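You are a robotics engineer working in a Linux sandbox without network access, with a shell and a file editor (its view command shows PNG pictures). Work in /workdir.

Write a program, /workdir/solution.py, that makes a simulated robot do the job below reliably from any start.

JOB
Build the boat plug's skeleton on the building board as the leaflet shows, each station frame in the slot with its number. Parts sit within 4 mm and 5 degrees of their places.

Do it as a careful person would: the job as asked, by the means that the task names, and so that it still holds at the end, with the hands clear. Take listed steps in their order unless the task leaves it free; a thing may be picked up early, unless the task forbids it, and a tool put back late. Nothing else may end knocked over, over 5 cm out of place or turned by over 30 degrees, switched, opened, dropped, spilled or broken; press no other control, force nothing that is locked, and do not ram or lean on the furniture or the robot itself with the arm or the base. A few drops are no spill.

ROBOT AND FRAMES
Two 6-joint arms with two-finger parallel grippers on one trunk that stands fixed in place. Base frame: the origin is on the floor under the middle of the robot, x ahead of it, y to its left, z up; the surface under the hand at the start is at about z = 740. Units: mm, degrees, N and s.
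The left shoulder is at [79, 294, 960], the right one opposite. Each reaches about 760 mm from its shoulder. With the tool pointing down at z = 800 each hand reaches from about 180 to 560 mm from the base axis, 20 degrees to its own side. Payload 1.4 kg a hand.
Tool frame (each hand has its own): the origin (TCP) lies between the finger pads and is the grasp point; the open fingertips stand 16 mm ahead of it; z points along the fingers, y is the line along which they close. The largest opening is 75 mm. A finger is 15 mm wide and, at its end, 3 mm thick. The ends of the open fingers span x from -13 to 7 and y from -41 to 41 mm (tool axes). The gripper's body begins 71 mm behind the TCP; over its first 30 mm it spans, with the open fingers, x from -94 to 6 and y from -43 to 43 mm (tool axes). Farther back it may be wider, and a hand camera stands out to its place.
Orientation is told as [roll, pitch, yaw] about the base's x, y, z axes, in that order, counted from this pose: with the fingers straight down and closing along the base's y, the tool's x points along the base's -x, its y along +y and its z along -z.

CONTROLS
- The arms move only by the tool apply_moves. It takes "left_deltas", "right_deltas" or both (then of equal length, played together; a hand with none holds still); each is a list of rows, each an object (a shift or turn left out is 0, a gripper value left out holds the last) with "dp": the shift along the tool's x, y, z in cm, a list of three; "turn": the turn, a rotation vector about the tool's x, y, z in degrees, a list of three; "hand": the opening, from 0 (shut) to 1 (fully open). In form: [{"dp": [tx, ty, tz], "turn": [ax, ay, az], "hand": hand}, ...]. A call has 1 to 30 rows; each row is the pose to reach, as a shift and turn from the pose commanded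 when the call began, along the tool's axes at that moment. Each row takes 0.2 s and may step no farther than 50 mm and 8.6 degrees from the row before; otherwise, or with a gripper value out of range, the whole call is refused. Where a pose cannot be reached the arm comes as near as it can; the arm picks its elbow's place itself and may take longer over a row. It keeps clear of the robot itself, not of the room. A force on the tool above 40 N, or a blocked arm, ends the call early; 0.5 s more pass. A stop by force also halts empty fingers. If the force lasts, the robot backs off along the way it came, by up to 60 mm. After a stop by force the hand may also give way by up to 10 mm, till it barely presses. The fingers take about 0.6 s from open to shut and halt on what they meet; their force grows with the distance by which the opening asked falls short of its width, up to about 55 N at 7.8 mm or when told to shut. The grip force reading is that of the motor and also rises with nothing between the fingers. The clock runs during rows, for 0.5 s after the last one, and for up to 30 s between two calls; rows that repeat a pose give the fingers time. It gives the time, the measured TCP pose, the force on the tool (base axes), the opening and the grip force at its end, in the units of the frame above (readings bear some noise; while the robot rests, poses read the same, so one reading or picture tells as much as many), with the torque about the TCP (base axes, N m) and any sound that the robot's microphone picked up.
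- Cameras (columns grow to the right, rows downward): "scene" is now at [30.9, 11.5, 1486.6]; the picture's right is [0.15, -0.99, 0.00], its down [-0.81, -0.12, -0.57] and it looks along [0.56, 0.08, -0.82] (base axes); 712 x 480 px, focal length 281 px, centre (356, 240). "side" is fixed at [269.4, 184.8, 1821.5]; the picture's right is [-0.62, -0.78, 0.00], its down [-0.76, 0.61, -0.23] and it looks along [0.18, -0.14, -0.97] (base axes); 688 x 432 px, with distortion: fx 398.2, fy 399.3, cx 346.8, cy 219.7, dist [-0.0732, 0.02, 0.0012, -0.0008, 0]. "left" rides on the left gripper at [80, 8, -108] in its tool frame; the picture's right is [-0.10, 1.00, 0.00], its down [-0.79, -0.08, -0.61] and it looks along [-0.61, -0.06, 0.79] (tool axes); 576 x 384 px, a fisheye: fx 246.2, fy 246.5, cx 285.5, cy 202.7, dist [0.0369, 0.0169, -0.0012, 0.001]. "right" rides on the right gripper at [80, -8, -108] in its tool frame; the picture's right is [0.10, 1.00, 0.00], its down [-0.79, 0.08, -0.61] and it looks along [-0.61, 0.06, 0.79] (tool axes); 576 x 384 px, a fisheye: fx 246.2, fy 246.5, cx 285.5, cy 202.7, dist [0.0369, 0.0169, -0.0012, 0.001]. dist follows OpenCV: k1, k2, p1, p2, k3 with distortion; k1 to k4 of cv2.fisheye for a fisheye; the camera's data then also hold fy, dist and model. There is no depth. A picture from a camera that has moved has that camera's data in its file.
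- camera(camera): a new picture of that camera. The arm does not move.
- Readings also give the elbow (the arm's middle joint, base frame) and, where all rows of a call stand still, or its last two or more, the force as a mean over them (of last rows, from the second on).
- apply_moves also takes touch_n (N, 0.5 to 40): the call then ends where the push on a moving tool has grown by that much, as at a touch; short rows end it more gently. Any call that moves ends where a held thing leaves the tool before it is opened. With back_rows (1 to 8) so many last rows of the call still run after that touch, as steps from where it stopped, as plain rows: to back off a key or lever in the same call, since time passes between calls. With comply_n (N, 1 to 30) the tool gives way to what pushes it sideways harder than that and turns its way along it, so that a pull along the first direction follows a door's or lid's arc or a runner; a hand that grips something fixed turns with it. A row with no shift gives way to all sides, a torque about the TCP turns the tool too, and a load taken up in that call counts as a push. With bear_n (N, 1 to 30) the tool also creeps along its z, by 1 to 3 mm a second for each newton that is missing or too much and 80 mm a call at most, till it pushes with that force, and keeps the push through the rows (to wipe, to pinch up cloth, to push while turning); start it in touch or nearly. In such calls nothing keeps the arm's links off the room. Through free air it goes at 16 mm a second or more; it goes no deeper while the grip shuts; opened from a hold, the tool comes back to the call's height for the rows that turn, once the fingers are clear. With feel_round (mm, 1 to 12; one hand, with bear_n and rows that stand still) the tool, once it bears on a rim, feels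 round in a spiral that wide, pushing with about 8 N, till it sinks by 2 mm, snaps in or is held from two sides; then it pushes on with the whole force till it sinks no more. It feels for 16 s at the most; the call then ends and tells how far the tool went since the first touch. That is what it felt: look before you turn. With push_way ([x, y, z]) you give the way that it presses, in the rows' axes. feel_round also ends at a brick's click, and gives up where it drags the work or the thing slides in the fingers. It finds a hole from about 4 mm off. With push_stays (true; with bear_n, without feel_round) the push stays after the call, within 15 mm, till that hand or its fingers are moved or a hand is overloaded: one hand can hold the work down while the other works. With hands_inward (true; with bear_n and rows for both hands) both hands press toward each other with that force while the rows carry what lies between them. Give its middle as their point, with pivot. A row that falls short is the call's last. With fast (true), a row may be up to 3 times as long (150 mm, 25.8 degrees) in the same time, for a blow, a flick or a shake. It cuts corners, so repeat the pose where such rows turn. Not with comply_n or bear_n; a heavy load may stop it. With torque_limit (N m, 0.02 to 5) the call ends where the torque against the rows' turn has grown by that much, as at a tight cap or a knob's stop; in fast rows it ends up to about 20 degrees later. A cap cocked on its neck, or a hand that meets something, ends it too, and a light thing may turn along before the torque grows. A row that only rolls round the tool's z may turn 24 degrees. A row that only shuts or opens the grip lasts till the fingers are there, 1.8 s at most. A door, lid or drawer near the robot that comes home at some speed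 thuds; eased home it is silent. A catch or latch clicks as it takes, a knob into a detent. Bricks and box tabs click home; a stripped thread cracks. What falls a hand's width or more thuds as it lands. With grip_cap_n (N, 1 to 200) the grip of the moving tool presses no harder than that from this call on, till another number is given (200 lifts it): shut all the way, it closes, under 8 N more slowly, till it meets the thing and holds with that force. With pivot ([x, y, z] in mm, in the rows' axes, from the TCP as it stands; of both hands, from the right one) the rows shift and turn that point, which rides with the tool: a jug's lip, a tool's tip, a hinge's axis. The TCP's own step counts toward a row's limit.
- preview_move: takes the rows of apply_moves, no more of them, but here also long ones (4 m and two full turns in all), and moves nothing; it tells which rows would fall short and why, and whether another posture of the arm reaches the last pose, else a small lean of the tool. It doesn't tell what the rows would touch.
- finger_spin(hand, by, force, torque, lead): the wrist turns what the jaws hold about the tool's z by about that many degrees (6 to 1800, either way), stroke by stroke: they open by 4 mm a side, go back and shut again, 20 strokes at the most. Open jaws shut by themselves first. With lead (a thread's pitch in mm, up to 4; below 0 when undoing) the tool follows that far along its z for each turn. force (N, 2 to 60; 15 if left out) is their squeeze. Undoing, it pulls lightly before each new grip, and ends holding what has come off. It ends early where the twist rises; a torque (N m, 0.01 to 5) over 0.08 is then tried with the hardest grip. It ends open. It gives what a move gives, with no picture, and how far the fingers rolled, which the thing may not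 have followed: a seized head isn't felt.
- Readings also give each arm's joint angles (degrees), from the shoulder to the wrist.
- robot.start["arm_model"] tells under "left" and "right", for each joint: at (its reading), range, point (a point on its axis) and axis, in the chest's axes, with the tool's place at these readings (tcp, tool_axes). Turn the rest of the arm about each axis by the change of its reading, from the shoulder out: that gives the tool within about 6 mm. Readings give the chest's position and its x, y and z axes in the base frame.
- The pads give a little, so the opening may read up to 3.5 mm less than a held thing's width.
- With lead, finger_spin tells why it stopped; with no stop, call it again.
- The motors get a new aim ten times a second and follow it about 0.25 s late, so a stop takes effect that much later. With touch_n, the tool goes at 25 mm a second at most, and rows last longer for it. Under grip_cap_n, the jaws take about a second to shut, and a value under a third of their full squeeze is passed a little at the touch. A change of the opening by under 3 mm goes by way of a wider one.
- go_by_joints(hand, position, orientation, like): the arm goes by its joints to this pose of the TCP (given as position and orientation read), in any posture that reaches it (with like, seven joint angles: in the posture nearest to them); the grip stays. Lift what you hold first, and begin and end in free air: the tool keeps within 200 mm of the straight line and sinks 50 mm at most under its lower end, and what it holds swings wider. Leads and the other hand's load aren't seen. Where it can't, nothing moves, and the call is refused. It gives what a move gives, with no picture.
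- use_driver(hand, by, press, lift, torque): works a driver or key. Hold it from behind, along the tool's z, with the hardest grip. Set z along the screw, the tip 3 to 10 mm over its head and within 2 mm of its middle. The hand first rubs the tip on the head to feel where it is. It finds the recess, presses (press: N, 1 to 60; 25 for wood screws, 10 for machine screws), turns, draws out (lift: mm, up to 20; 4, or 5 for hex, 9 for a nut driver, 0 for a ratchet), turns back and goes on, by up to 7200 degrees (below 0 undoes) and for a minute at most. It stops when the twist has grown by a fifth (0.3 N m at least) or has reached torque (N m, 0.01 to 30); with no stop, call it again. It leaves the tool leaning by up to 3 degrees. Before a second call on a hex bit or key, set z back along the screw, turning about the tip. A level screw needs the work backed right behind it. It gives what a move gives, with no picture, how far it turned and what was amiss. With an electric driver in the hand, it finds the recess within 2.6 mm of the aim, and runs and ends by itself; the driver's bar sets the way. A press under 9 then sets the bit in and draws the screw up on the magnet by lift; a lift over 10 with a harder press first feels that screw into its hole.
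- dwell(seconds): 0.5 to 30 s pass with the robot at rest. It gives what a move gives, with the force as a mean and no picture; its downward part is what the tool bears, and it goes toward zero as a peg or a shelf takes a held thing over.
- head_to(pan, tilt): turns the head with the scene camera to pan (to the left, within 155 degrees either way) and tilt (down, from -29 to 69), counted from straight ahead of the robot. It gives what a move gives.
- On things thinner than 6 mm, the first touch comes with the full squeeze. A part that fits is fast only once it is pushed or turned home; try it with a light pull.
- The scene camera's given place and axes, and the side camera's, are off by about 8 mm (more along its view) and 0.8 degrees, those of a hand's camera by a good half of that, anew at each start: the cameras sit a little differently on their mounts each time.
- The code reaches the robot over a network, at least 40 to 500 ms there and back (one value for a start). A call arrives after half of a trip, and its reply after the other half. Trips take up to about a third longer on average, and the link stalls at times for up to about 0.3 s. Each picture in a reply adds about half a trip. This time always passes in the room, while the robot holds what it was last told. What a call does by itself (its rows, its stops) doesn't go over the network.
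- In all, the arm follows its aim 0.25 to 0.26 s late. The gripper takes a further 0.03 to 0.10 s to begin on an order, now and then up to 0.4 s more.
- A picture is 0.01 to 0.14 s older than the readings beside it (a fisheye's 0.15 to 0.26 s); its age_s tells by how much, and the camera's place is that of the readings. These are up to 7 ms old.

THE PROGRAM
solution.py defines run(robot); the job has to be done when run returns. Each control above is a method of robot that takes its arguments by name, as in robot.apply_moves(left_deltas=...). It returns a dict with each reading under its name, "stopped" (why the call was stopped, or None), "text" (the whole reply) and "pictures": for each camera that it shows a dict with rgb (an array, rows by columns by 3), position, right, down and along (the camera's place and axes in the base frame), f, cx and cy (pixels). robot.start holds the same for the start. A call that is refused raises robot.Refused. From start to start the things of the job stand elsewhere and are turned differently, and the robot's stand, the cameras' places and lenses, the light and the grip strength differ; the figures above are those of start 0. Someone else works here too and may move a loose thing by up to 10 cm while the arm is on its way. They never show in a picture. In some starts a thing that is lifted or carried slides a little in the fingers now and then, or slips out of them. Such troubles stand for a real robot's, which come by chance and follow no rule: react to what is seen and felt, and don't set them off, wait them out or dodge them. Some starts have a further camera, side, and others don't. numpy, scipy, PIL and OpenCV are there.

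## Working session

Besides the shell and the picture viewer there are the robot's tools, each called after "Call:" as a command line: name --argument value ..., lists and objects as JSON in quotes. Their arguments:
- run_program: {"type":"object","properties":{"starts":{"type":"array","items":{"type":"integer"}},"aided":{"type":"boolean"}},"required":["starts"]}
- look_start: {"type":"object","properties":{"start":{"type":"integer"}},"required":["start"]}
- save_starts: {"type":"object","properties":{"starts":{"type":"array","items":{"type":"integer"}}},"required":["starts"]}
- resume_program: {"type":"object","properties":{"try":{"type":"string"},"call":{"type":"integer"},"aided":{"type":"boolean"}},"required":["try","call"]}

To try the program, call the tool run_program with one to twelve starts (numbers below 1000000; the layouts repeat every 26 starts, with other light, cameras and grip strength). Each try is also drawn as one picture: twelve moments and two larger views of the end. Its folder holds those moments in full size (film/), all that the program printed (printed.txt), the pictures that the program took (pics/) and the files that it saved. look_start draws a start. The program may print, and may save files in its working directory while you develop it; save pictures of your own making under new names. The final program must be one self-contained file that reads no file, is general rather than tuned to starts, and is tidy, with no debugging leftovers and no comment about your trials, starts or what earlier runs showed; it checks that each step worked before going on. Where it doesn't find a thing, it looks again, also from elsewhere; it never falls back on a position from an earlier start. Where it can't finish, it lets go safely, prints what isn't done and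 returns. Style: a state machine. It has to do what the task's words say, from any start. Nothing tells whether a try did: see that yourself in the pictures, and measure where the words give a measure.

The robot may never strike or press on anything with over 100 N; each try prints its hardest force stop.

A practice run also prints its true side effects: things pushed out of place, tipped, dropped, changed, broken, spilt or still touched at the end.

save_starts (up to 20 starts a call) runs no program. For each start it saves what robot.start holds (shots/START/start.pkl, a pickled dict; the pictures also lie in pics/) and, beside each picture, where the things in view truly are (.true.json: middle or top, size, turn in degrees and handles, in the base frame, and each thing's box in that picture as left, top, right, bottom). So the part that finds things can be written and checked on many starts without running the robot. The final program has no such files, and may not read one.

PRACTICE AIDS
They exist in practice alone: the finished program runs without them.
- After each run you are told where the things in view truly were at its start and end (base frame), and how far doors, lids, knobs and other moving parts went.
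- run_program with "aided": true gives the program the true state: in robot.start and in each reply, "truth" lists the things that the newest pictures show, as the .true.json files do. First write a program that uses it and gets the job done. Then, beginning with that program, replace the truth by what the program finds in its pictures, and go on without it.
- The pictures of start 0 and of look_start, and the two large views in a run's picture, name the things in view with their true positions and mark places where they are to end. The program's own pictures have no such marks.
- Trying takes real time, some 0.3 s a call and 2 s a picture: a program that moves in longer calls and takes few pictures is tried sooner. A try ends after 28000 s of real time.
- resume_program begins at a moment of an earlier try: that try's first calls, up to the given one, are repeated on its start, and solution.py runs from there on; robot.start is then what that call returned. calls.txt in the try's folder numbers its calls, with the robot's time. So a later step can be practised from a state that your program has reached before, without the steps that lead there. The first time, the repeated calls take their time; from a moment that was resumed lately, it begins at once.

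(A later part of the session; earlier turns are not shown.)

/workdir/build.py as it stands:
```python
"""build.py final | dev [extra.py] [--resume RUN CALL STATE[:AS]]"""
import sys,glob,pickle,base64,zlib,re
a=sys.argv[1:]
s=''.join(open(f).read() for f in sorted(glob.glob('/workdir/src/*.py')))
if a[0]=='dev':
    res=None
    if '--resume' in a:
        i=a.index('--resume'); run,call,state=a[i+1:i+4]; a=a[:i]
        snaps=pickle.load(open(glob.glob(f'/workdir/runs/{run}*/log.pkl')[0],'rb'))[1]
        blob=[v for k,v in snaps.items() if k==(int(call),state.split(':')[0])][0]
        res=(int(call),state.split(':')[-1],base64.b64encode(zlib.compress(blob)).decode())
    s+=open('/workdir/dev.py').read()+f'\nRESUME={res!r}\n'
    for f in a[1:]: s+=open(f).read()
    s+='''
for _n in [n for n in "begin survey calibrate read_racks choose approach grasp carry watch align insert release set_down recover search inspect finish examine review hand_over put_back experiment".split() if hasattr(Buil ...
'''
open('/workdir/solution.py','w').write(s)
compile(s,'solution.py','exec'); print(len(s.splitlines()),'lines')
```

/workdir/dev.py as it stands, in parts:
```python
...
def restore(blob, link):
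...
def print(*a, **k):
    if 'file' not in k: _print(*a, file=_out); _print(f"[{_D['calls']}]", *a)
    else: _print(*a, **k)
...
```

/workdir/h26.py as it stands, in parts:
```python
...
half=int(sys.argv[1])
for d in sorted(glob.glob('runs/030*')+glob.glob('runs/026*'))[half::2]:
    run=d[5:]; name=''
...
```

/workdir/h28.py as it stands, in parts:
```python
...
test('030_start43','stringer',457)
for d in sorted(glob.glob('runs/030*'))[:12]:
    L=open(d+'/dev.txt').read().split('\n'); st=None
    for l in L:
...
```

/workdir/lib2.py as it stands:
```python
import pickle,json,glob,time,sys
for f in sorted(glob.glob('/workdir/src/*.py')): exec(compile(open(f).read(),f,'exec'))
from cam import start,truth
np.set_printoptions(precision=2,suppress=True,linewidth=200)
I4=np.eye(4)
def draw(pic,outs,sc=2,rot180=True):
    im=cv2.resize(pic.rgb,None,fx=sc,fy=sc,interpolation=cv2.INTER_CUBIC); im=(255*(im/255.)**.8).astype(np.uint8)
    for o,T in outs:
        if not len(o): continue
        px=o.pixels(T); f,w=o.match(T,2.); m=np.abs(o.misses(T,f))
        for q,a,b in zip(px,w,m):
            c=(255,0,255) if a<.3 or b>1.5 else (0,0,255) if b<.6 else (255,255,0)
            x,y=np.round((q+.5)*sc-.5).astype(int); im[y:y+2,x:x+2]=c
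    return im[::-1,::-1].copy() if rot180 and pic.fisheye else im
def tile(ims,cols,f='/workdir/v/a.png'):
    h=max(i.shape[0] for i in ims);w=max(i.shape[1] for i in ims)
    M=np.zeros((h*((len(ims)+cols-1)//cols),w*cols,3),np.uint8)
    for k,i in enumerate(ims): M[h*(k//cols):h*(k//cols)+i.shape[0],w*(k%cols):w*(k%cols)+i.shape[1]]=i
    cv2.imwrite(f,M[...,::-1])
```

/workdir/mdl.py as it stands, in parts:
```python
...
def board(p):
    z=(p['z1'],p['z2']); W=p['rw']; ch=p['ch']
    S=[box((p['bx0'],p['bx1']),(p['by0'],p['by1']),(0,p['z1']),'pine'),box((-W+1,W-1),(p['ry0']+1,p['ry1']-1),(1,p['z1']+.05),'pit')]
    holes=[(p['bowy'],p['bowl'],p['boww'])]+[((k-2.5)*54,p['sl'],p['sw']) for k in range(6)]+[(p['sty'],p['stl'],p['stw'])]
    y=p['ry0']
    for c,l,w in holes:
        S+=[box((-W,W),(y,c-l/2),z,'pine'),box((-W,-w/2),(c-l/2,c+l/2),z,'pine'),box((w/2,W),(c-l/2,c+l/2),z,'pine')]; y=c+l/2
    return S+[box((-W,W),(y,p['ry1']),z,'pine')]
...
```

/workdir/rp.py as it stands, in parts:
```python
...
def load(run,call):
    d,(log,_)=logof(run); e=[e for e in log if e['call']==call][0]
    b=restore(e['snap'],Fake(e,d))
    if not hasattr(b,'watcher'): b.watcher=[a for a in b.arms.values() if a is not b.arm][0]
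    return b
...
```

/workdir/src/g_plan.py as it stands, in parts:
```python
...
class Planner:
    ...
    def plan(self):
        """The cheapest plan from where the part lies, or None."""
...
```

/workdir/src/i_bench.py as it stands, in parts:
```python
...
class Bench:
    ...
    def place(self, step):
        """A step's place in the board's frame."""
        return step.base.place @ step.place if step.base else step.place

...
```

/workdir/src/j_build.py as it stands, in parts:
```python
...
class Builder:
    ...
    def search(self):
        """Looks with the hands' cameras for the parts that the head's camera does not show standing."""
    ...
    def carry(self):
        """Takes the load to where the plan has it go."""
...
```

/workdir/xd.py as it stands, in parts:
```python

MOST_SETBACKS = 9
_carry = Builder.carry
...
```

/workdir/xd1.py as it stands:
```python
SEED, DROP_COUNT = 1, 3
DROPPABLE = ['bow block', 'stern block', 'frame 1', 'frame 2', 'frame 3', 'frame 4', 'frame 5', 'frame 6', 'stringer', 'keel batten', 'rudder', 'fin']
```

Call:
run_program --starts '[46,47,48,49,50,51,52,53,54,55,56,57]'

```text
start 46: the program ran to its end; ended at 935 s after 468 calls; force stops 0; side effects: none; picture: runs/031_start46/film.png
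truly, at the start (base frame, mm): first station frame middle [490.0, -295.0, 782.0], turned -90.0 degrees; second station frame middle [490.0, 345.0, 786.0], turned -90.0 degrees; third station frame middle [490.0, -345.0, 789.0], turned -90.0 degrees; fourth station frame middle [490.0, 445.0, 789.0], turned -90.0 degrees; fifth station frame middle [490.0, -245.0, 788.0], turned -90.0 degrees; sixth station frame middle [490.0, 395.0, 784.0], turned -90.0 degrees; stern block middle [315.0, 367.0, 773.0], turned 113.0 degrees; bow block middle [346.0, -168.0, 773.0], turned 82.0 degrees; curved stringer middle [319.0, 50.0, 747.0], turned -90.0 degrees; curved stringer middle [254.0, 74.0, 747.0], turned -90.0 degrees; keel fin middle [285.0, -263.0, 767.0], turned -122.0 degrees; rudder middle [578.0, 537.0, 761.0], turned -115.0 degrees; keel batten middle [378.0, 82.0, 760.0], turned -94.0 degrees
truly, at the end (base frame, mm): first station frame middle [490.0, 185.0, 791.0], turned -90.0 degrees; second station frame middle [490.0, 131.0, 795.0], turned -90.0 degrees; third station frame middle [490.0, 77.0, 798.0], turned -90.0 degrees; fourth station frame middle [490.0, 23.0, 798.0], turned -90.0 degrees; fifth station frame middle [490.0, -31.0, 797.0], turned -90.0 degrees; sixth station frame middle [490.0, -85.0, 793.0], turned -90.0 degrees; stern block middle [490.0, 234.0, 791.0], turned -90.0 degrees; bow block middle [490.0, -143.0, 791.0], turned -90.0 degrees; curved stringer middle [447.0, 50.0, 806.0], turned 93.0 degrees; curved stringer middle [532.0, 50.0, 806.0], turned -93.0 degrees; keel fin middle [489.0, 46.0, 866.0], turned -90.0 degrees; rudder middle [490.0, 195.0, 846.0], turned -90.0 degrees; keel batten middle [489.0, 52.0, 831.0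], turned -90.0 degrees
The skeleton is built.

start 47: the program ran to its end; ended at 923 s after 448 calls; force stops 0; side effects: none; picture: runs/031_start47/film.png
truly, at the start (base frame, mm): first station frame middle [540.0, -345.0, 782.0], turned -90.0 degrees; second station frame middle [540.0, 295.0, 786.0], turned -90.0 degrees; third station frame middle [540.0, -395.0, 789.0], turned -90.0 degrees; fourth station frame middle [540.0, 395.0, 789.0], turned -90.0 degrees; fifth station frame middle [540.0, -295.0, 788.0], turned -90.0 degrees; sixth station frame middle [540.0, 345.0, 784.0], turned -90.0 degrees; stern block middle [396.0, 257.0, 773.0], turned 32.0 degrees; bow block middle [351.0, -235.0, 773.0], turned -31.0 degrees; curved stringer middle [384.0, -1.0, 747.0], turned -91.0 degrees; curved stringer middle [320.0, -8.0, 747.0], turned -91.0 degrees; keel fin middle [418.0, -380.0, 767.0], turned -108.0 degrees; rudder middle [450.0, 457.0, 761.0], turned 121.0 degrees; keel batten middle [433.0, -6.0, 760.0], turned -89.0 degrees
truly, at the end (base frame, mm): first station frame middle [540.0, 135.0, 791.0], turned -90.0 degrees; second station frame middle [540.0, 81.0, 795.0], turned -90.0 degrees; third station frame middle [540.0, 27.0, 798.0], turned -90.0 degrees; fourth station frame middle [540.0, -27.0, 798.0], turned -90.0 degrees; fifth station frame middle [540.0, -80.0, 797.0], turned -90.0 degrees; sixth station frame middle [540.0, -134.0, 793.0], turned -90.0 degrees; stern block middle [540.0, 183.0, 791.0], turned -90.0 degrees; bow block middle [540.0, -193.0, 791.0], turned -90.0 degrees; curved stringer middle [498.0, -1.0, 806.0], turned 93.0 degrees; curved stringer middle [583.0, 1.0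, 806.0], turned -93.0 degrees; keel fin middle [541.0, -5.0, 866.0], turned -90.0 degrees; rudder middle [541.0, 142.0, 846.0], turned -90.0 degrees; keel batten middle [541.0, -1.0, 831.0], turned -90.0 degrees
The skeleton is built.

start 48: the program ran to its end; ended at 986 s after 474 calls; force stops 0; side effects: none; picture: runs/031_start48/film.png
truly, at the start (base frame, mm): first station frame middle [540.0, -345.0, 782.0], turned -90.0 degrees; second station frame middle [540.0, 295.0, 786.0], turned -90.0 degrees; third station frame middle [540.0, -395.0, 789.0], turned -90.0 degrees; fourth station frame middle [540.0, 395.0, 789.0], turned -90.0 degrees; fifth station frame middle [540.0, -295.0, 788.0], turned -90.0 degrees; sixth station frame middle [540.0, 345.0, 784.0], turned -90.0 degrees; stern block middle [376.0, 464.0, 773.0], turned 82.0 degrees; bow block middle [347.0, -255.0, 773.0], turned -91.0 degrees; curved stringer middle [369.0, 0.0, 747.0], turned -90.0 degrees; curved stringer middle [311.0, 84.0, 747.0], turned -92.0 degrees; keel fin middle [432.0, -370.0, 767.0], turned -90.0 degrees; rudder middle [351.0, 344.0, 761.0], turned -66.0 degrees; keel batten middle [424.0, -63.0, 760.0], turned -93.0 degrees
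truly, at the end (base frame, mm): first station frame middle [540.0, 135.0, 791.0], turned -90.0 degrees; second station frame middle [540.0, 81.0, 795.0], turned -90.0 degrees; third station frame middle [540.0, 27.0, 798.0], turned -90.0 degrees; fourth station frame middle [540.0, -27.0, 798.0], turned -90.0 degrees; fifth station frame middle [540.0, -81.0, 797.0], turned -90.0 degrees; sixth station frame middle [540.0, -135.0, 793.0], turned -90.0 degrees; stern block middle [540.0, 183.0, 791.0], turned -90.0 degrees; bow block middle [540.0, -193.0, 791.0], turned -90.0 degrees; curved stringer middle [498.0, 0.0, 806.0], turned 93.0 degrees; curved stringer middle [583.0, -1.0, 806.0], turned -93.0 degrees; keel fin middle [540.0, -6.0, 866.0], turned -89.0 degrees; rudder middle [541.0, 142.0, 846.0], turned -90.0 degrees; keel batten middle [541.0, -1.0, 831.0], turned -90.0 degrees
The skeleton is built.

start 49: the program ran to its end; ended at 953 s after 449 calls; force stops 0; side effects: none; picture: runs/031_start49/film.png
truly, at the start (base frame, mm): first station frame middle [540.0, -395.0, 782.0], turned -90.0 degrees; second station frame middle [540.0, 245.0, 786.0], turned -90.0 degrees; third station frame middle [540.0, -445.0, 789.0], turned -90.0 degrees; fourth station frame middle [540.0, 345.0, 789.0], turned -90.0 degrees; fifth station frame middle [540.0, -345.0, 788.0], turned -90.0 degrees; sixth station frame middle [540.0, 295.0, 784.0], turned -90.0 degrees; stern block middle [315.0, 289.0, 773.0], turned 171.0 degrees; bow block middle [328.0, -482.0, 773.0], turned 6.0 degrees; curved stringer middle [376.0, -45.0, 747.0], turned -89.0 degrees; curved stringer middle [301.0, -49.0, 747.0], turned -89.0 degrees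; keel fin middle [426.0, -383.0, 767.0], turned -80.0 degrees; rudder middle [329.0, 196.0, 761.0], turned 54.0 degrees; keel batten middle [427.0, -49.0, 760.0], turned -92.0 degrees
truly, at the end (base frame, mm): first station frame middle [540.0, 85.0, 791.0], turned -90.0 degrees; second station frame middle [540.0, 31.0, 795.0], turned -90.0 degrees; third station frame middle [540.0, -23.0, 798.0], turned -90.0 degrees; fourth station frame middle [540.0, -77.0, 798.0], turned -90.0 degrees; fifth station frame middle [540.0, -131.0, 797.0], turned -90.0 degrees; sixth station frame middle [540.0, -184.0, 793.0], turned -90.0 degrees; stern block middle [540.0, 133.0, 791.0], turned -90.0 degrees; bow block middle [540.0, -243.0, 791.0], turned -90.0 degrees; curved stringer middle [497.0, -52.0, 806.0], turned 93.0 degrees; curved stringer middle [582.0, -50.0, 806.0], turned -93.0 degrees; keel fin middle [540.0, -56.0, 866.0], turned -90.0 degrees; rudder middle [541.0, 91.0, 846.0], turned -90.0 degrees; keel batten middle [540.0, -51.0, 831.0], turned -90.0 degrees
Setback: the bow block is not where it was.
The skeleton is built.

start 50: the program ran to its end; ended at 931 s after 441 calls; force stops 0; side effects: none; picture: runs/031_start50/film.png
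truly, at the start (base frame, mm): first station frame middle [490.0, -345.0, 782.0], turned -90.0 degrees; second station frame middle [490.0, 295.0, 786.0], turned -90.0 degrees; third station frame middle [490.0, -395.0, 789.0], turned -90.0 degrees; fourth station frame middle [490.0, 395.0, 789.0], turned -90.0 degrees; fifth station frame middle [490.0, -295.0, 788.0], turned -90.0 degrees; sixth station frame middle [490.0, 345.0, 784.0], turned -90.0 degrees; stern block middle [327.0, 295.0, 773.0], turned 165.0 degrees; bow block middle [272.0, -397.0, 773.0], turned -177.0 degrees; curved stringer middle [327.0, 7.0, 747.0], turned -92.0 degrees; curved stringer middle [266.0, -39.0, 747.0], turned -89.0 degrees; keel fin middle [331.0, -398.0, 767.0], turned -75.0 degrees; rudder middle [315.0, 204.0, 761.0], turned 11.0 degrees; keel batten middle [375.0, -273.0, 760.0], turned 90.0 degrees
truly, at the end (base frame, mm): first station frame middle [490.0, 135.0, 791.0], turned -90.0 degrees; second station frame middle [490.0, 81.0, 795.0], turned -90.0 degrees; third station frame middle [490.0, 27.0, 798.0], turned -90.0 degrees; fourth station frame middle [490.0, -27.0, 798.0], turned -90.0 degrees; fifth station frame middle [490.0, -81.0, 797.0], turned -90.0 degrees; sixth station frame middle [490.0, -135.0, 793.0], turned -90.0 degrees; stern block middle [490.0, 183.0, 791.0], turned -90.0 degrees; bow block middle [490.0, -193.0, 791.0], turned -90.0 degrees; curved stringer middle [448.0, 0.0, 806.0], turned 93.0 degrees; curved stringer middle [533.0, -1.0, 806.0], turned -93.0 degrees; keel fin middle [490.0, -5.0, 866.0], turned -90.0 degrees; rudder middle [491.0, 143.0, 846.0], turned -90.0 degrees; keel batten middle [490.0, 0.0, 831.0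], turned -90.0 degrees
The skeleton is built.

start 51: the program ran to its end; ended at 955 s after 471 calls; force stops 0; side effects: none; picture: runs/031_start51/film.png
truly, at the start (base frame, mm): first station frame middle [540.0, -395.0, 782.0], turned -90.0 degrees; second station frame middle [540.0, 245.0, 786.0], turned -90.0 degrees; third station frame middle [540.0, -445.0, 789.0], turned -90.0 degrees; fourth station frame middle [540.0, 345.0, 789.0], turned -90.0 degrees; fifth station frame middle [540.0, -345.0, 788.0], turned -90.0 degrees; sixth station frame middle [540.0, 295.0, 784.0], turned -90.0 degrees; stern block middle [340.0, 245.0, 773.0], turned 35.0 degrees; bow block middle [393.0, -271.0, 773.0], turned -117.0 degrees; curved stringer middle [376.0, -20.0, 747.0], turned -89.0 degrees; curved stringer middle [312.0, -22.0, 747.0], turned -92.0 degrees; keel fin middle [349.0, -441.0, 767.0], turned -103.0 degrees; rudder middle [520.0, 409.0, 761.0], turned -113.0 degrees; keel batten middle [429.0, 10.0, 760.0], turned -91.0 degrees
truly, at the end (base frame, mm): first station frame middle [540.0, 85.0, 791.0], turned -90.0 degrees; second station frame middle [540.0, 31.0, 795.0], turned -90.0 degrees; third station frame middle [540.0, -23.0, 798.0], turned -90.0 degrees; fourth station frame middle [540.0, -77.0, 798.0], turned -90.0 degrees; fifth station frame middle [540.0, -131.0, 797.0], turned -90.0 degrees; sixth station frame middle [540.0, -185.0, 793.0], turned -90.0 degrees; stern block middle [540.0, 134.0, 792.0], turned -90.0 degrees; bow block middle [540.0, -243.0, 791.0], turned -90.0 degrees; curved stringer middle [498.0, -49.0, 806.0], turned 93.0 degrees; curved stringer middle [583.0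, -49.0, 806.0], turned -93.0 degrees; keel fin middle [540.0, -52.0, 866.0], turned -90.0 degrees; rudder middle [541.0, 95.0, 846.0], turned -90.0 degrees; keel batten middle [540.0, -47.0, 831.0], turned -90.0 degrees
The skeleton is built.

start 52: the program ran to its end; ended at 975 s after 490 calls; force stops 0; side effects: none; picture: runs/031_start52/film.png
truly, at the start (base frame, mm): first station frame middle [540.0, -345.0, 782.0], turned -90.0 degrees; second station frame middle [540.0, 295.0, 786.0], turned -90.0 degrees; third station frame middle [540.0, -395.0, 789.0], turned -90.0 degrees; fourth station frame middle [540.0, 395.0, 789.0], turned -90.0 degrees; fifth station frame middle [540.0, -295.0, 788.0], turned -90.0 degrees; sixth station frame middle [540.0, 345.0, 784.0], turned -90.0 degrees; stern block middle [371.0, 304.0, 773.0], turned 173.0 degrees; bow block middle [279.0, -297.0, 773.0], turned -154.0 degrees; curved stringer middle [369.0, 0.0, 747.0], turned -90.0 degrees; curved stringer middle [305.0, -2.0, 747.0], turned -91.0 degrees; keel fin middle [366.0, -382.0, 767.0], turned -58.0 degrees; rudder middle [441.0, 438.0, 761.0], turned -173.0 degrees; keel batten middle [427.0, 29.0, 760.0], turned 93.0 degrees
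truly, at the end (base frame, mm): first station frame middle [540.0, 135.0, 791.0], turned -90.0 degrees; second station frame middle [540.0, 81.0, 795.0], turned -90.0 degrees; third station frame middle [540.0, 27.0, 798.0], turned -90.0 degrees; fourth station frame middle [540.0, -27.0, 798.0], turned -90.0 degrees; fifth station frame middle [540.0, -81.0, 797.0], turned -90.0 degrees; sixth station frame middle [540.0, -135.0, 793.0], turned -90.0 degrees; stern block middle [540.0, 183.0, 791.0], turned -90.0 degrees; bow block middle [540.0, -193.0, 791.0], turned -90.0 degrees; curved stringer middle [498.0, 0.0, 806.0], turned 93.0 degrees; curved stringer middle [582.0, 0.0, 806.0], turned -93.0 degrees; keel fin middle [541.0, -5.0, 866.0], turned -91.0 degrees; rudder middle [541.0, 142.0, 846.0], turned -90.0 degrees; keel batten middle [541.0, -1.0, 831.0], turned -90.0 degrees
The skeleton is built.

start 53: the program ran to its end; ended at 1085 s after 494 calls; force stops 0; side effects: none; picture: runs/031_start53/film.png
truly, at the start (base frame, mm): first station frame middle [540.0, -345.0, 782.0], turned -90.0 degrees; second station frame middle [540.0, 295.0, 786.0], turned -90.0 degrees; third station frame middle [540.0, -395.0, 789.0], turned -90.0 degrees; fourth station frame middle [540.0, 395.0, 789.0], turned -90.0 degrees; fifth station frame middle [540.0, -295.0, 788.0], turned -90.0 degrees; sixth station frame middle [540.0, 345.0, 784.0], turned -90.0 degrees; stern block middle [322.0, 216.0, 773.0], turned 75.0 degrees; bow block middle [312.0, -419.0, 773.0], turned -26.0 degrees; curved stringer middle [369.0, 0.0, 747.0], turned -90.0 degrees; curved stringer middle [308.0, -2.0, 747.0], turned -91.0 degrees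; keel fin middle [417.0, -362.0, 767.0], turned -56.0 degrees; rudder middle [761.0, 334.0, 761.0], turned 30.0 degrees; keel batten middle [424.0, 22.0, 760.0], turned -91.0 degrees
truly, at the end (base frame, mm): first station frame middle [540.0, 135.0, 791.0], turned -90.0 degrees; second station frame middle [540.0, 81.0, 795.0], turned -90.0 degrees; third station frame middle [540.0, 27.0, 798.0], turned -90.0 degrees; fourth station frame middle [540.0, -27.0, 798.0], turned -90.0 degrees; fifth station frame middle [540.0, -81.0, 797.0], turned -90.0 degrees; sixth station frame middle [540.0, -135.0, 793.0], turned -90.0 degrees; stern block middle [540.0, 183.0, 791.0], turned -90.0 degrees; bow block middle [540.0, -192.0, 791.0], turned -90.0 degrees; curved stringer middle [582.0, 0.0, 806.0], turned -93.0 degrees; curved stringer middle [497.0, -2.0, 806.0], turned 93.0 degrees; keel fin middle [540.0, -5.0, 866.0], turned -90.0 degrees; rudder middle [540.0, 143.0, 846.0], turned -90.0 degrees; keel batten middle [540.0, 0.0, 831.0], turned -90.0 degrees
Setback: the frame 6 has slid in the fingers.
The skeleton is built.

start 54: the program ran to its end; ended at 967 s after 461 calls; force stops 0; side effects: none; picture: runs/031_start54/film.png
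truly, at the start (base frame, mm): first station frame middle [490.0, -345.0, 782.0], turned -90.0 degrees; second station frame middle [490.0, 295.0, 786.0], turned -90.0 degrees; third station frame middle [490.0, -395.0, 789.0], turned -90.0 degrees; fourth station frame middle [490.0, 395.0, 789.0], turned -90.0 degrees; fifth station frame middle [490.0, -295.0, 788.0], turned -90.0 degrees; sixth station frame middle [490.0, 345.0, 784.0], turned -90.0 degrees; stern block middle [305.0, 279.0, 773.0], turned 151.0 degrees; bow block middle [301.0, -269.0, 773.0], turned -177.0 degrees; curved stringer middle [319.0, 0.0, 747.0], turned -90.0 degrees; curved stringer middle [254.0, 15.0, 747.0], turned -89.0 degrees; keel fin middle [334.0, -384.0, 767.0], turned -62.0 degrees; rudder middle [382.0, 421.0, 761.0], turned -120.0 degrees; keel batten middle [385.0, 7.0, 760.0], turned 91.0 degrees
truly, at the end (base frame, mm): first station frame middle [490.0, 135.0, 791.0], turned -90.0 degrees; second station frame middle [490.0, 81.0, 795.0], turned -90.0 degrees; third station frame middle [490.0, 27.0, 798.0], turned -90.0 degrees; fourth station frame middle [490.0, -27.0, 798.0], turned -90.0 degrees; fifth station frame middle [490.0, -81.0, 797.0], turned -90.0 degrees; sixth station frame middle [490.0, -135.0, 793.0], turned -90.0 degrees; stern block middle [490.0, 183.0, 791.0], turned -90.0 degrees; bow block middle [490.0, -193.0, 791.0], turned -90.0 degrees; curved stringer middle [447.0, 1.0, 806.0], turned 93.0 degrees; curved stringer middle [532.0, 0.0, 806.0], turned -93.0 degrees; keel fin middle [490.0, -5.0, 866.0], turned -90.0 degrees; rudder middle [489.0, 142.0, 846.0], turned -90.0 degrees; keel batten middle [490.0, 0.0, 831.0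], turned -90.0 degrees
The skeleton is built.

start 55: the program ran to its end; ended at 910 s after 480 calls; force stops 0; side effects: none; picture: runs/031_start55/film.png
truly, at the start (base frame, mm): first station frame middle [440.0, -345.0, 782.0], turned -90.0 degrees; second station frame middle [440.0, 295.0, 786.0], turned -90.0 degrees; third station frame middle [440.0, -395.0, 789.0], turned -90.0 degrees; fourth station frame middle [440.0, 395.0, 789.0], turned -90.0 degrees; fifth station frame middle [440.0, -295.0, 788.0], turned -90.0 degrees; sixth station frame middle [440.0, 345.0, 784.0], turned -90.0 degrees; stern block middle [279.0, 439.0, 773.0], turned 83.0 degrees; bow block middle [218.0, -336.0, 773.0], turned -169.0 degrees; curved stringer middle [282.0, -3.0, 747.0], turned -92.0 degrees; curved stringer middle [203.0, -24.0, 747.0], turned -89.0 degrees; keel fin middle [312.0, -414.0, 767.0], turned -70.0 degrees; rudder middle [203.0, 176.0, 761.0], turned -154.0 degrees; keel batten middle [333.0, -51.0, 760.0], turned -91.0 degrees; leaflet middle [657.0, 46.0, 873.0], turned -85.0 degrees
truly, at the end (base frame, mm): first station frame middle [440.0, 135.0, 791.0], turned -90.0 degrees; second station frame middle [440.0, 81.0, 795.0], turned -89.0 degrees; third station frame middle [440.0, 27.0, 798.0], turned -90.0 degrees; fourth station frame middle [440.0, -27.0, 798.0], turned -90.0 degrees; fifth station frame middle [440.0, -81.0, 797.0], turned -90.0 degrees; sixth station frame middle [440.0, -135.0, 793.0], turned -90.0 degrees; stern block middle [440.0, 184.0, 791.0], turned -90.0 degrees; bow block middle [440.0, -193.0, 791.0], turned -90.0 degrees; curved stringer middle [482.0, -2.0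, 806.0], turned -93.0 degrees; curved stringer middle [397.0, -2.0, 806.0], turned 93.0 degrees; keel fin middle [440.0, -4.0, 866.0], turned -90.0 degrees; rudder middle [440.0, 144.0, 846.0], turned -90.0 degrees; keel batten middle [441.0, 0.0, 831.0], turned -90.0 degrees
The skeleton is built.

start 56: the program ran to its end; ended at 861 s after 446 calls; force stops 0; side effects: none; picture: runs/031_start56/film.png
truly, at the start (base frame, mm): first station frame middle [490.0, -345.0, 782.0], turned -90.0 degrees; second station frame middle [490.0, 295.0, 786.0], turned -90.0 degrees; third station frame middle [490.0, -395.0, 789.0], turned -90.0 degrees; fourth station frame middle [490.0, 395.0, 789.0], turned -90.0 degrees; fifth station frame middle [490.0, -295.0, 788.0], turned -90.0 degrees; sixth station frame middle [490.0, 345.0, 784.0], turned -90.0 degrees; stern block middle [259.0, 303.0, 773.0], turned -155.0 degrees; bow block middle [345.0, -510.0, 773.0], turned -108.0 degrees; curved stringer middle [332.0, 139.0, 747.0], turned -90.0 degrees; curved stringer middle [257.0, 63.0, 747.0], turned -93.0 degrees; keel fin middle [318.0, -254.0, 767.0], turned -51.0 degrees; rudder middle [344.0, 338.0, 761.0], turned 16.0 degrees; keel batten middle [390.0, 10.0, 760.0], turned -93.0 degrees
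truly, at the end (base frame, mm): first station frame middle [490.0, 135.0, 791.0], turned -90.0 degrees; second station frame middle [490.0, 81.0, 795.0], turned -90.0 degrees; third station frame middle [490.0, 27.0, 798.0], turned -90.0 degrees; fourth station frame middle [490.0, -27.0, 798.0], turned -89.0 degrees; fifth station frame middle [490.0, -81.0, 797.0], turned -90.0 degrees; sixth station frame middle [490.0, -135.0, 793.0], turned -90.0 degrees; stern block middle [490.0, 184.0, 791.0], turned -90.0 degrees; bow block middle [490.0, -193.0, 791.0], turned -90.0 degrees; curved stringer middle [447.0, 0.0, 806.0], turned 93.0 degrees; curved stringer middle [532.0, -3.0, 806.0], turned -93.0 degrees; keel fin middle [491.0, -5.0, 867.0], turned -90.0 degrees; rudder middle [490.0, 144.0, 846.0], turned -90.0 degrees; keel batten middle [490.0, 0.0, 831.0], turned -90.0 degrees
The skeleton is built.

start 57: the program ran to its end; ended at 1052 s after 442 calls; force stops 0; side effects: none; picture: runs/031_start57/film.png
truly, at the start (base frame, mm): first station frame middle [490.0, -345.0, 782.0], turned -90.0 degrees; second station frame middle [490.0, 295.0, 786.0], turned -90.0 degrees; third station frame middle [490.0, -395.0, 789.0], turned -90.0 degrees; fourth station frame middle [490.0, 395.0, 789.0], turned -90.0 degrees; fifth station frame middle [490.0, -295.0, 788.0], turned -90.0 degrees; sixth station frame middle [490.0, 345.0, 784.0], turned -90.0 degrees; stern block middle [360.0, 203.0, 773.0], turned -95.0 degrees; bow block middle [280.0, -345.0, 773.0], turned -23.0 degrees; curved stringer middle [319.0, 0.0, 747.0], turned -90.0 degrees; curved stringer middle [263.0, -21.0, 747.0], turned -89.0 degrees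; keel fin middle [322.0, -243.0, 767.0], turned -72.0 degrees; rudder middle [297.0, 418.0, 761.0], turned 67.0 degrees; keel batten middle [366.0, -52.0, 760.0], turned -89.0 degrees; leaflet middle [732.0, 103.0, 873.0], turned -91.0 degrees
truly, at the end (base frame, mm): first station frame middle [490.0, 135.0, 791.0], turned -90.0 degrees; second station frame middle [490.0, 81.0, 795.0], turned -90.0 degrees; third station frame middle [490.0, 27.0, 798.0], turned -90.0 degrees; fourth station frame middle [490.0, -27.0, 798.0], turned -90.0 degrees; fifth station frame middle [490.0, -81.0, 797.0], turned -90.0 degrees; sixth station frame middle [490.0, -135.0, 793.0], turned -90.0 degrees; stern block middle [490.0, 184.0, 792.0], turned -90.0 degrees; bow block middle [490.0, -193.0, 791.0], turned -91.0 degrees; curved stringer middle [448.0, 0.0, 806.0], turned 93.0 degrees; curved stringer middle [533.0, 0.0, 806.0], turned -93.0 degrees; keel fin middle [491.0, -4.0, 866.0], turned -90.0 degrees; rudder middle [491.0, 144.0, 846.0], turned -89.0 degrees; keel batten middle [491.0, 1.0, 831.0], turned -90.0 degrees
Setback: the frame 2 has slid in the fingers.
The skeleton is built.
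```

View /workdir/runs/031_start51/film.png

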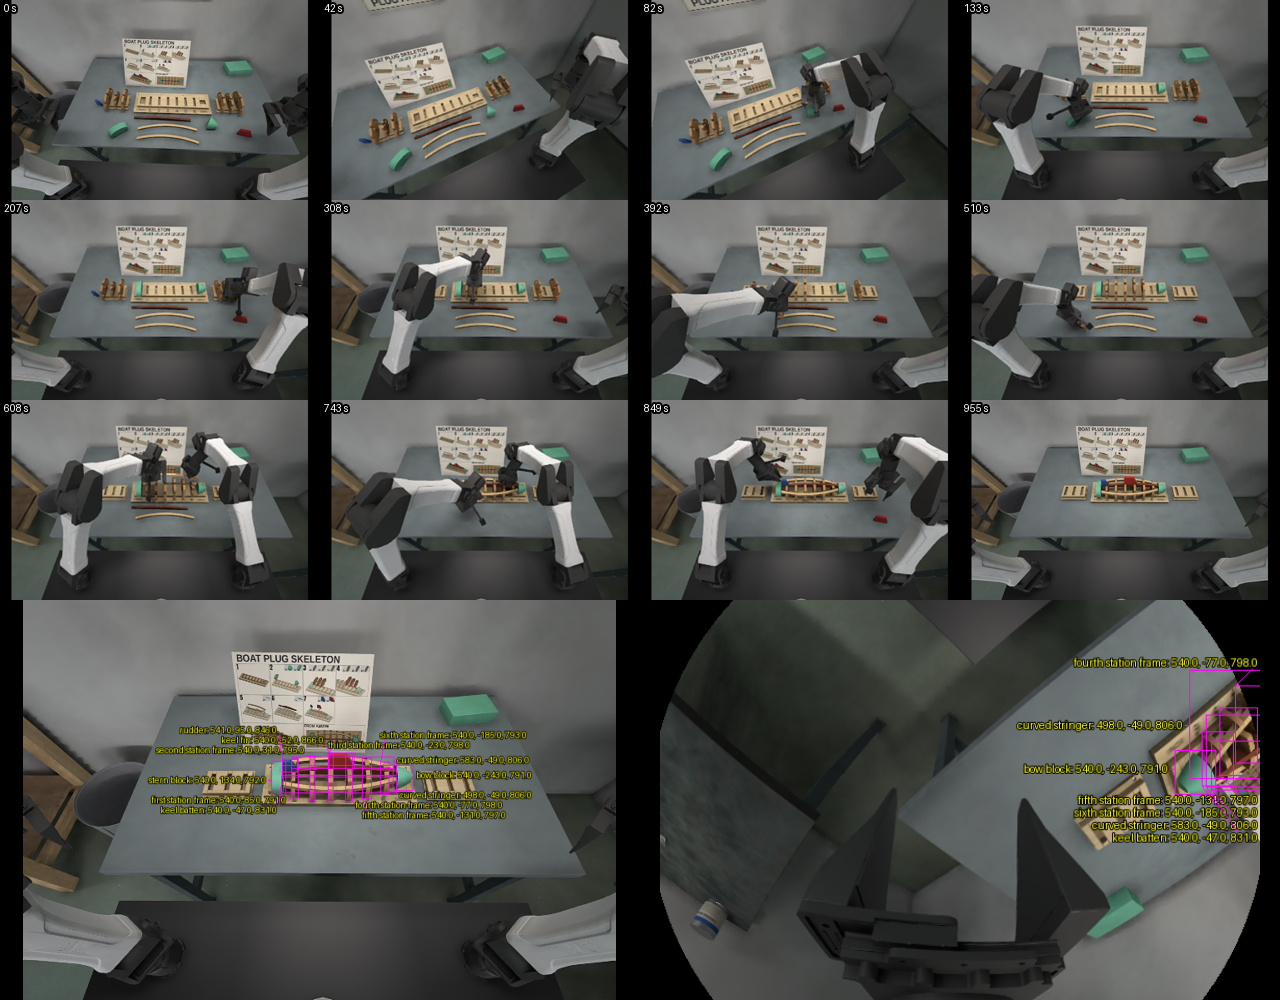

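```bash
cd /workdir; cp solution.py sol_v031.py; cp -r src src_v031; ls runs/031_start51 runs/031_start51/pics | head -20; cat fin.py; cat runs/031_start5[137]/printed.txt
```

```text
runs/031_start51:
calls.txt
film
film.png
pics
printed.txt
solution.py

runs/031_start51/pics:
000_left.json
000_left.png
000_right.json
000_right.png
000_scene.json
000_scene.png
000_side.json
000_side.png
010_scene.json
010_scene.png
012_scene.json
# true offsets of slender and pinned parts over time
exec(open('rp.py').read())
import sys,re
for d in sorted(glob.glob(f'runs/{sys.argv[1]}*')):
    log,snaps=pickle.load(open(d+'/log.pkl','rb'))
    if not log[-1]['truth']: continue
    B=None; out=[]
    for (c,s),blob in snaps.items():
        if s in('release','inspect'):
            b=restore(blob,None); p=b.plan.part
            if not b.plan.final or not (p.slender or p.name in('fin','rudder')): continue
            x,y=b.bench.board[:2,3]; W=np.array([440+50*round((x-440)/50),50*round(y/50),740.])
            e=[e for e in log if e['call']<=c][-1] if s=='release' else [e for e in log if e['call']>c][0]
            want=carry(b.bench.place(b.step),p.shape.middle)
            t=min(e['truth'],key=lambda t:np.linalg.norm(t['centre']-W-want))
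            o=t['centre']-W-want
            out.append((p.name[-6:]+' ' if s=='release' else '>')+f'{o[0]:.0f},{o[1]:.1f},{o[2]:.0f}'+('' if s=='release' else ' |'))
    print(d[-7:],' '.join(out))
The skeleton is built.
Setback: the frame 6 has slid in the fingers.
The skeleton is built.
Setback: the frame 2 has slid in the fingers.
The skeleton is built.
```

```bash
cd /workdir; cat > h30.py <<'E'
exec(open('rp.py').read())
import sys,re
for d in sorted(glob.glob('runs/026*')+glob.glob('runs/028*')+glob.glob('runs/030*')):
    log,snaps=pickle.load(open(d+'/log.pkl','rb'))
    if not log[-1]['truth']: continue
    out=[]; txt=open(d+'/dev.txt').read()
    for (c,s),blob in snaps.items():
        if s=='release':
            b=restore(blob,None); p=b.plan.part
            if not b.plan.final or not p.slender: continue
            x,y=b.bench.board[:2,3]; W=np.array([440+50*round((x-440)/50),50*round(y/50),740.])
            want=carry(b.bench.place(b.step),p.shape.middle)
            def tr(e):
                t=min([t for t in e['truth'] if t['name'][:6] in('curved','keel b')],key=lambda t:np.linalg.norm(t['centre']-W-want)); return (t['centre']-W-want)[1]
            i=txt.index(f'[{c}] t=',txt.index(f'[{c}] t=')); 
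            at=re.findall(r'>>>> at \[(.*?)\]',txt[:i])[-1].split(); fi=re.search(r'FINAL .*?\[(.*?)\]',txt[i:])[1].split()
            sg=np.sign(b.bench.place(b.step)[1,1])
            out.append(f"{p.name[0]} est {sg*float(at[1]):4.1f} tr {tr([e for e in log if e['call']<=c][-1]):4.1f} > est {sg*float(fi[1]):4.1f} tr {tr([e for e in log if e['call']>c][0]):4.1f} end {tr([e for e in log if e['cam']=='scene'][-1]):4.1f}")
    print(d[5:8],d[-2:],' | '.join(out[-3:]))
E
python3 h30.py
```

```text
026 t1 
026 10 
026 14 
026 15 
026 16 
026 19 
026 20 
026 21 
026 22 
026 t3 
026 t7 
026 t9 
028 26 s est -0.2 tr  0.6 > est -0.2 tr -0.4 end -0.4 | s est  0.2 tr -0.4 > est -0.2 tr -0.4 end  0.6 | k est  1.6 tr  2.0 > est  0.6 tr  2.0 end -1.0
028 27 s est  1.5 tr  1.6 > est  0.9 tr  1.6 end  1.6 | s est -0.5 tr -1.4 > est -0.9 tr -1.4 end -0.4 | k est  0.5 tr  2.0 > est  0.0 tr  1.0 end  2.0
028 28 
028 29 s est -1.5 tr -1.4 > est -1.6 tr -1.4 end  0.6 | s est  1.6 tr  1.6 > est  1.2 tr  2.6 end  2.6 | k est  1.2 tr  1.0 > est -0.4 tr  1.0 end  1.0
028 30 s est  0.9 tr  0.6 > est  0.1 tr  0.6 end  0.6 | s est  0.5 tr -0.4 > est -0.1 tr -0.4 end -0.4 | k est -0.4 tr  0.0 > est -0.4 tr  0.0 end  2.0
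028 31 s est -1.0 tr -0.4 > est  2.5 tr  3.6 end  2.6 | s est  0.2 tr -0.4 > est  0.0 tr -0.4 end -0.4 | k est -0.6 tr -1.0 > est -0.3 tr -1.0 end  2.0
028 32 s est  1.1 tr  1.6 > est  1.0 tr  1.6 end  1.6 | s est  0.5 tr -0.4 > est -0.1 tr -0.4 end -0.4
028 33 s est  0.8 tr  0.6 > est  0.9 tr  0.6 end -0.4 | s est  0.5 tr  0.6 > est  0.6 tr  0.6 end  0.6 | k est  1.7 tr  2.0 > est -0.3 tr  2.0 end  1.0
028 34 
028 35 s est  0.6 tr  0.6 > est  0.6 tr  0.6 end  0.6 | s est -0.3 tr -0.4 > est -0.4 tr -0.4 end -0.4 | k est -0.7 tr -1.0 > est -0.4 tr -1.0 end -1.0
028 36 s est -1.2 tr -1.4 > est -1.4 tr -1.4 end -0.4 | s est  0.9 tr  0.6 > est  0.8 tr  1.6 end  1.6 | k est  0.5 tr  2.0 > est  0.2 tr  2.0 end  1.0
028 37 
030 28 s est  0.4 tr -0.4 > est  0.5 tr -0.4 end -0.4 | s est  0.8 tr  0.6 > est  0.6 tr  0.6 end  0.6 | k est  0.1 tr  2.0 > est  0.1 tr  2.0 end  1.0
030 32 s est -1.0 tr -0.4 > est -0.8 tr -0.4 end  0.6 | s est  0.5 tr -0.4 > est  0.1 tr -0.4 end -0.4 | k est  1.3 tr  1.0 > est  1.2 tr  1.0 end  0.0
030 34 s est -0.2 tr -0.4 > est -0.3 tr -0.4 end  0.6 | s est  0.6 tr  1.6 > est  1.0 tr  1.6 end  1.6 | k est -0.1 tr  1.0 > est -0.2 tr  1.0 end  0.0
030 37 s est  0.1 tr  0.6 > est -0.2 tr  0.6 end -0.4 | s est  0.9 tr  0.6 > est  0.7 tr  0.6 end  0.6 | k est -1.5 tr  0.0 > est -1.2 tr  0.0 end  1.0
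030 38 s est  1.9 tr  2.6 > est  1.9 tr  2.6 end  1.6 | s est -1.0 tr -1.4 > est -0.8 tr -1.4 end -1.4 | k est  0.9 tr  0.0 > est  0.9 tr  0.0 end -1.0
030 39 s est  0.1 tr  0.6 > est  0.2 tr  0.6 end  0.6 | s est  0.7 tr  0.6 > est  0.6 tr  0.6 end  0.6 | k est  0.4 tr  0.0 > est  0.5 tr  0.0 end -1.0
030 40 s est  1.8 tr  2.6 > est  2.0 tr  2.6 end  1.6 | s est  0.7 tr  0.6 > est  0.1 tr  0.6 end  0.6 | k est  0.4 tr  1.0 > est  0.4 tr  1.0 end  2.0
030 41 s est -0.9 tr -0.4 > est -0.7 tr -0.4 end -0.4 | s est -0.4 tr -0.4 > est -0.4 tr -0.4 end -0.4 | k est  2.0 tr  2.0 > est  0.4 tr  2.0 end  1.0
030 42 s est  1.4 tr  1.6 > est  1.1 tr  1.6 end  1.6 | s est  1.3 tr  1.6 > est  0.9 tr  1.6 end  1.6 | k est -1.1 tr  0.0 > est -0.4 tr -1.0 end  2.0
030 43 
030 44 s est -0.6 tr -0.4 > est -0.3 tr -0.4 end -0.4 | s est -0.3 tr -0.4 > est -0.2 tr -0.4 end -0.4 | k est  0.6 tr  0.0 > est  1.0 tr  1.0 end  0.0
030 45 s est  0.4 tr  0.6 > est  0.8 tr  0.6 end  1.6 | s est -0.6 tr -0.4 > est -0.1 tr -0.4 end -0.4 | k est  0.8 tr  2.0 > est  0.2 tr  2.0 end  0.0
```

```bash
cd /workdir
sed -i 's/SEED, DROP_COUNT = 1, 3/SEED, DROP_COUNT = 2, 3/' xd1.py; sed -i 's/^MOST_SETBACKS = 9/MOST_SETBACKS = 12/' xd.py; python3 build.py dev xd.py xd1.py
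```

```text
2654 lines
```

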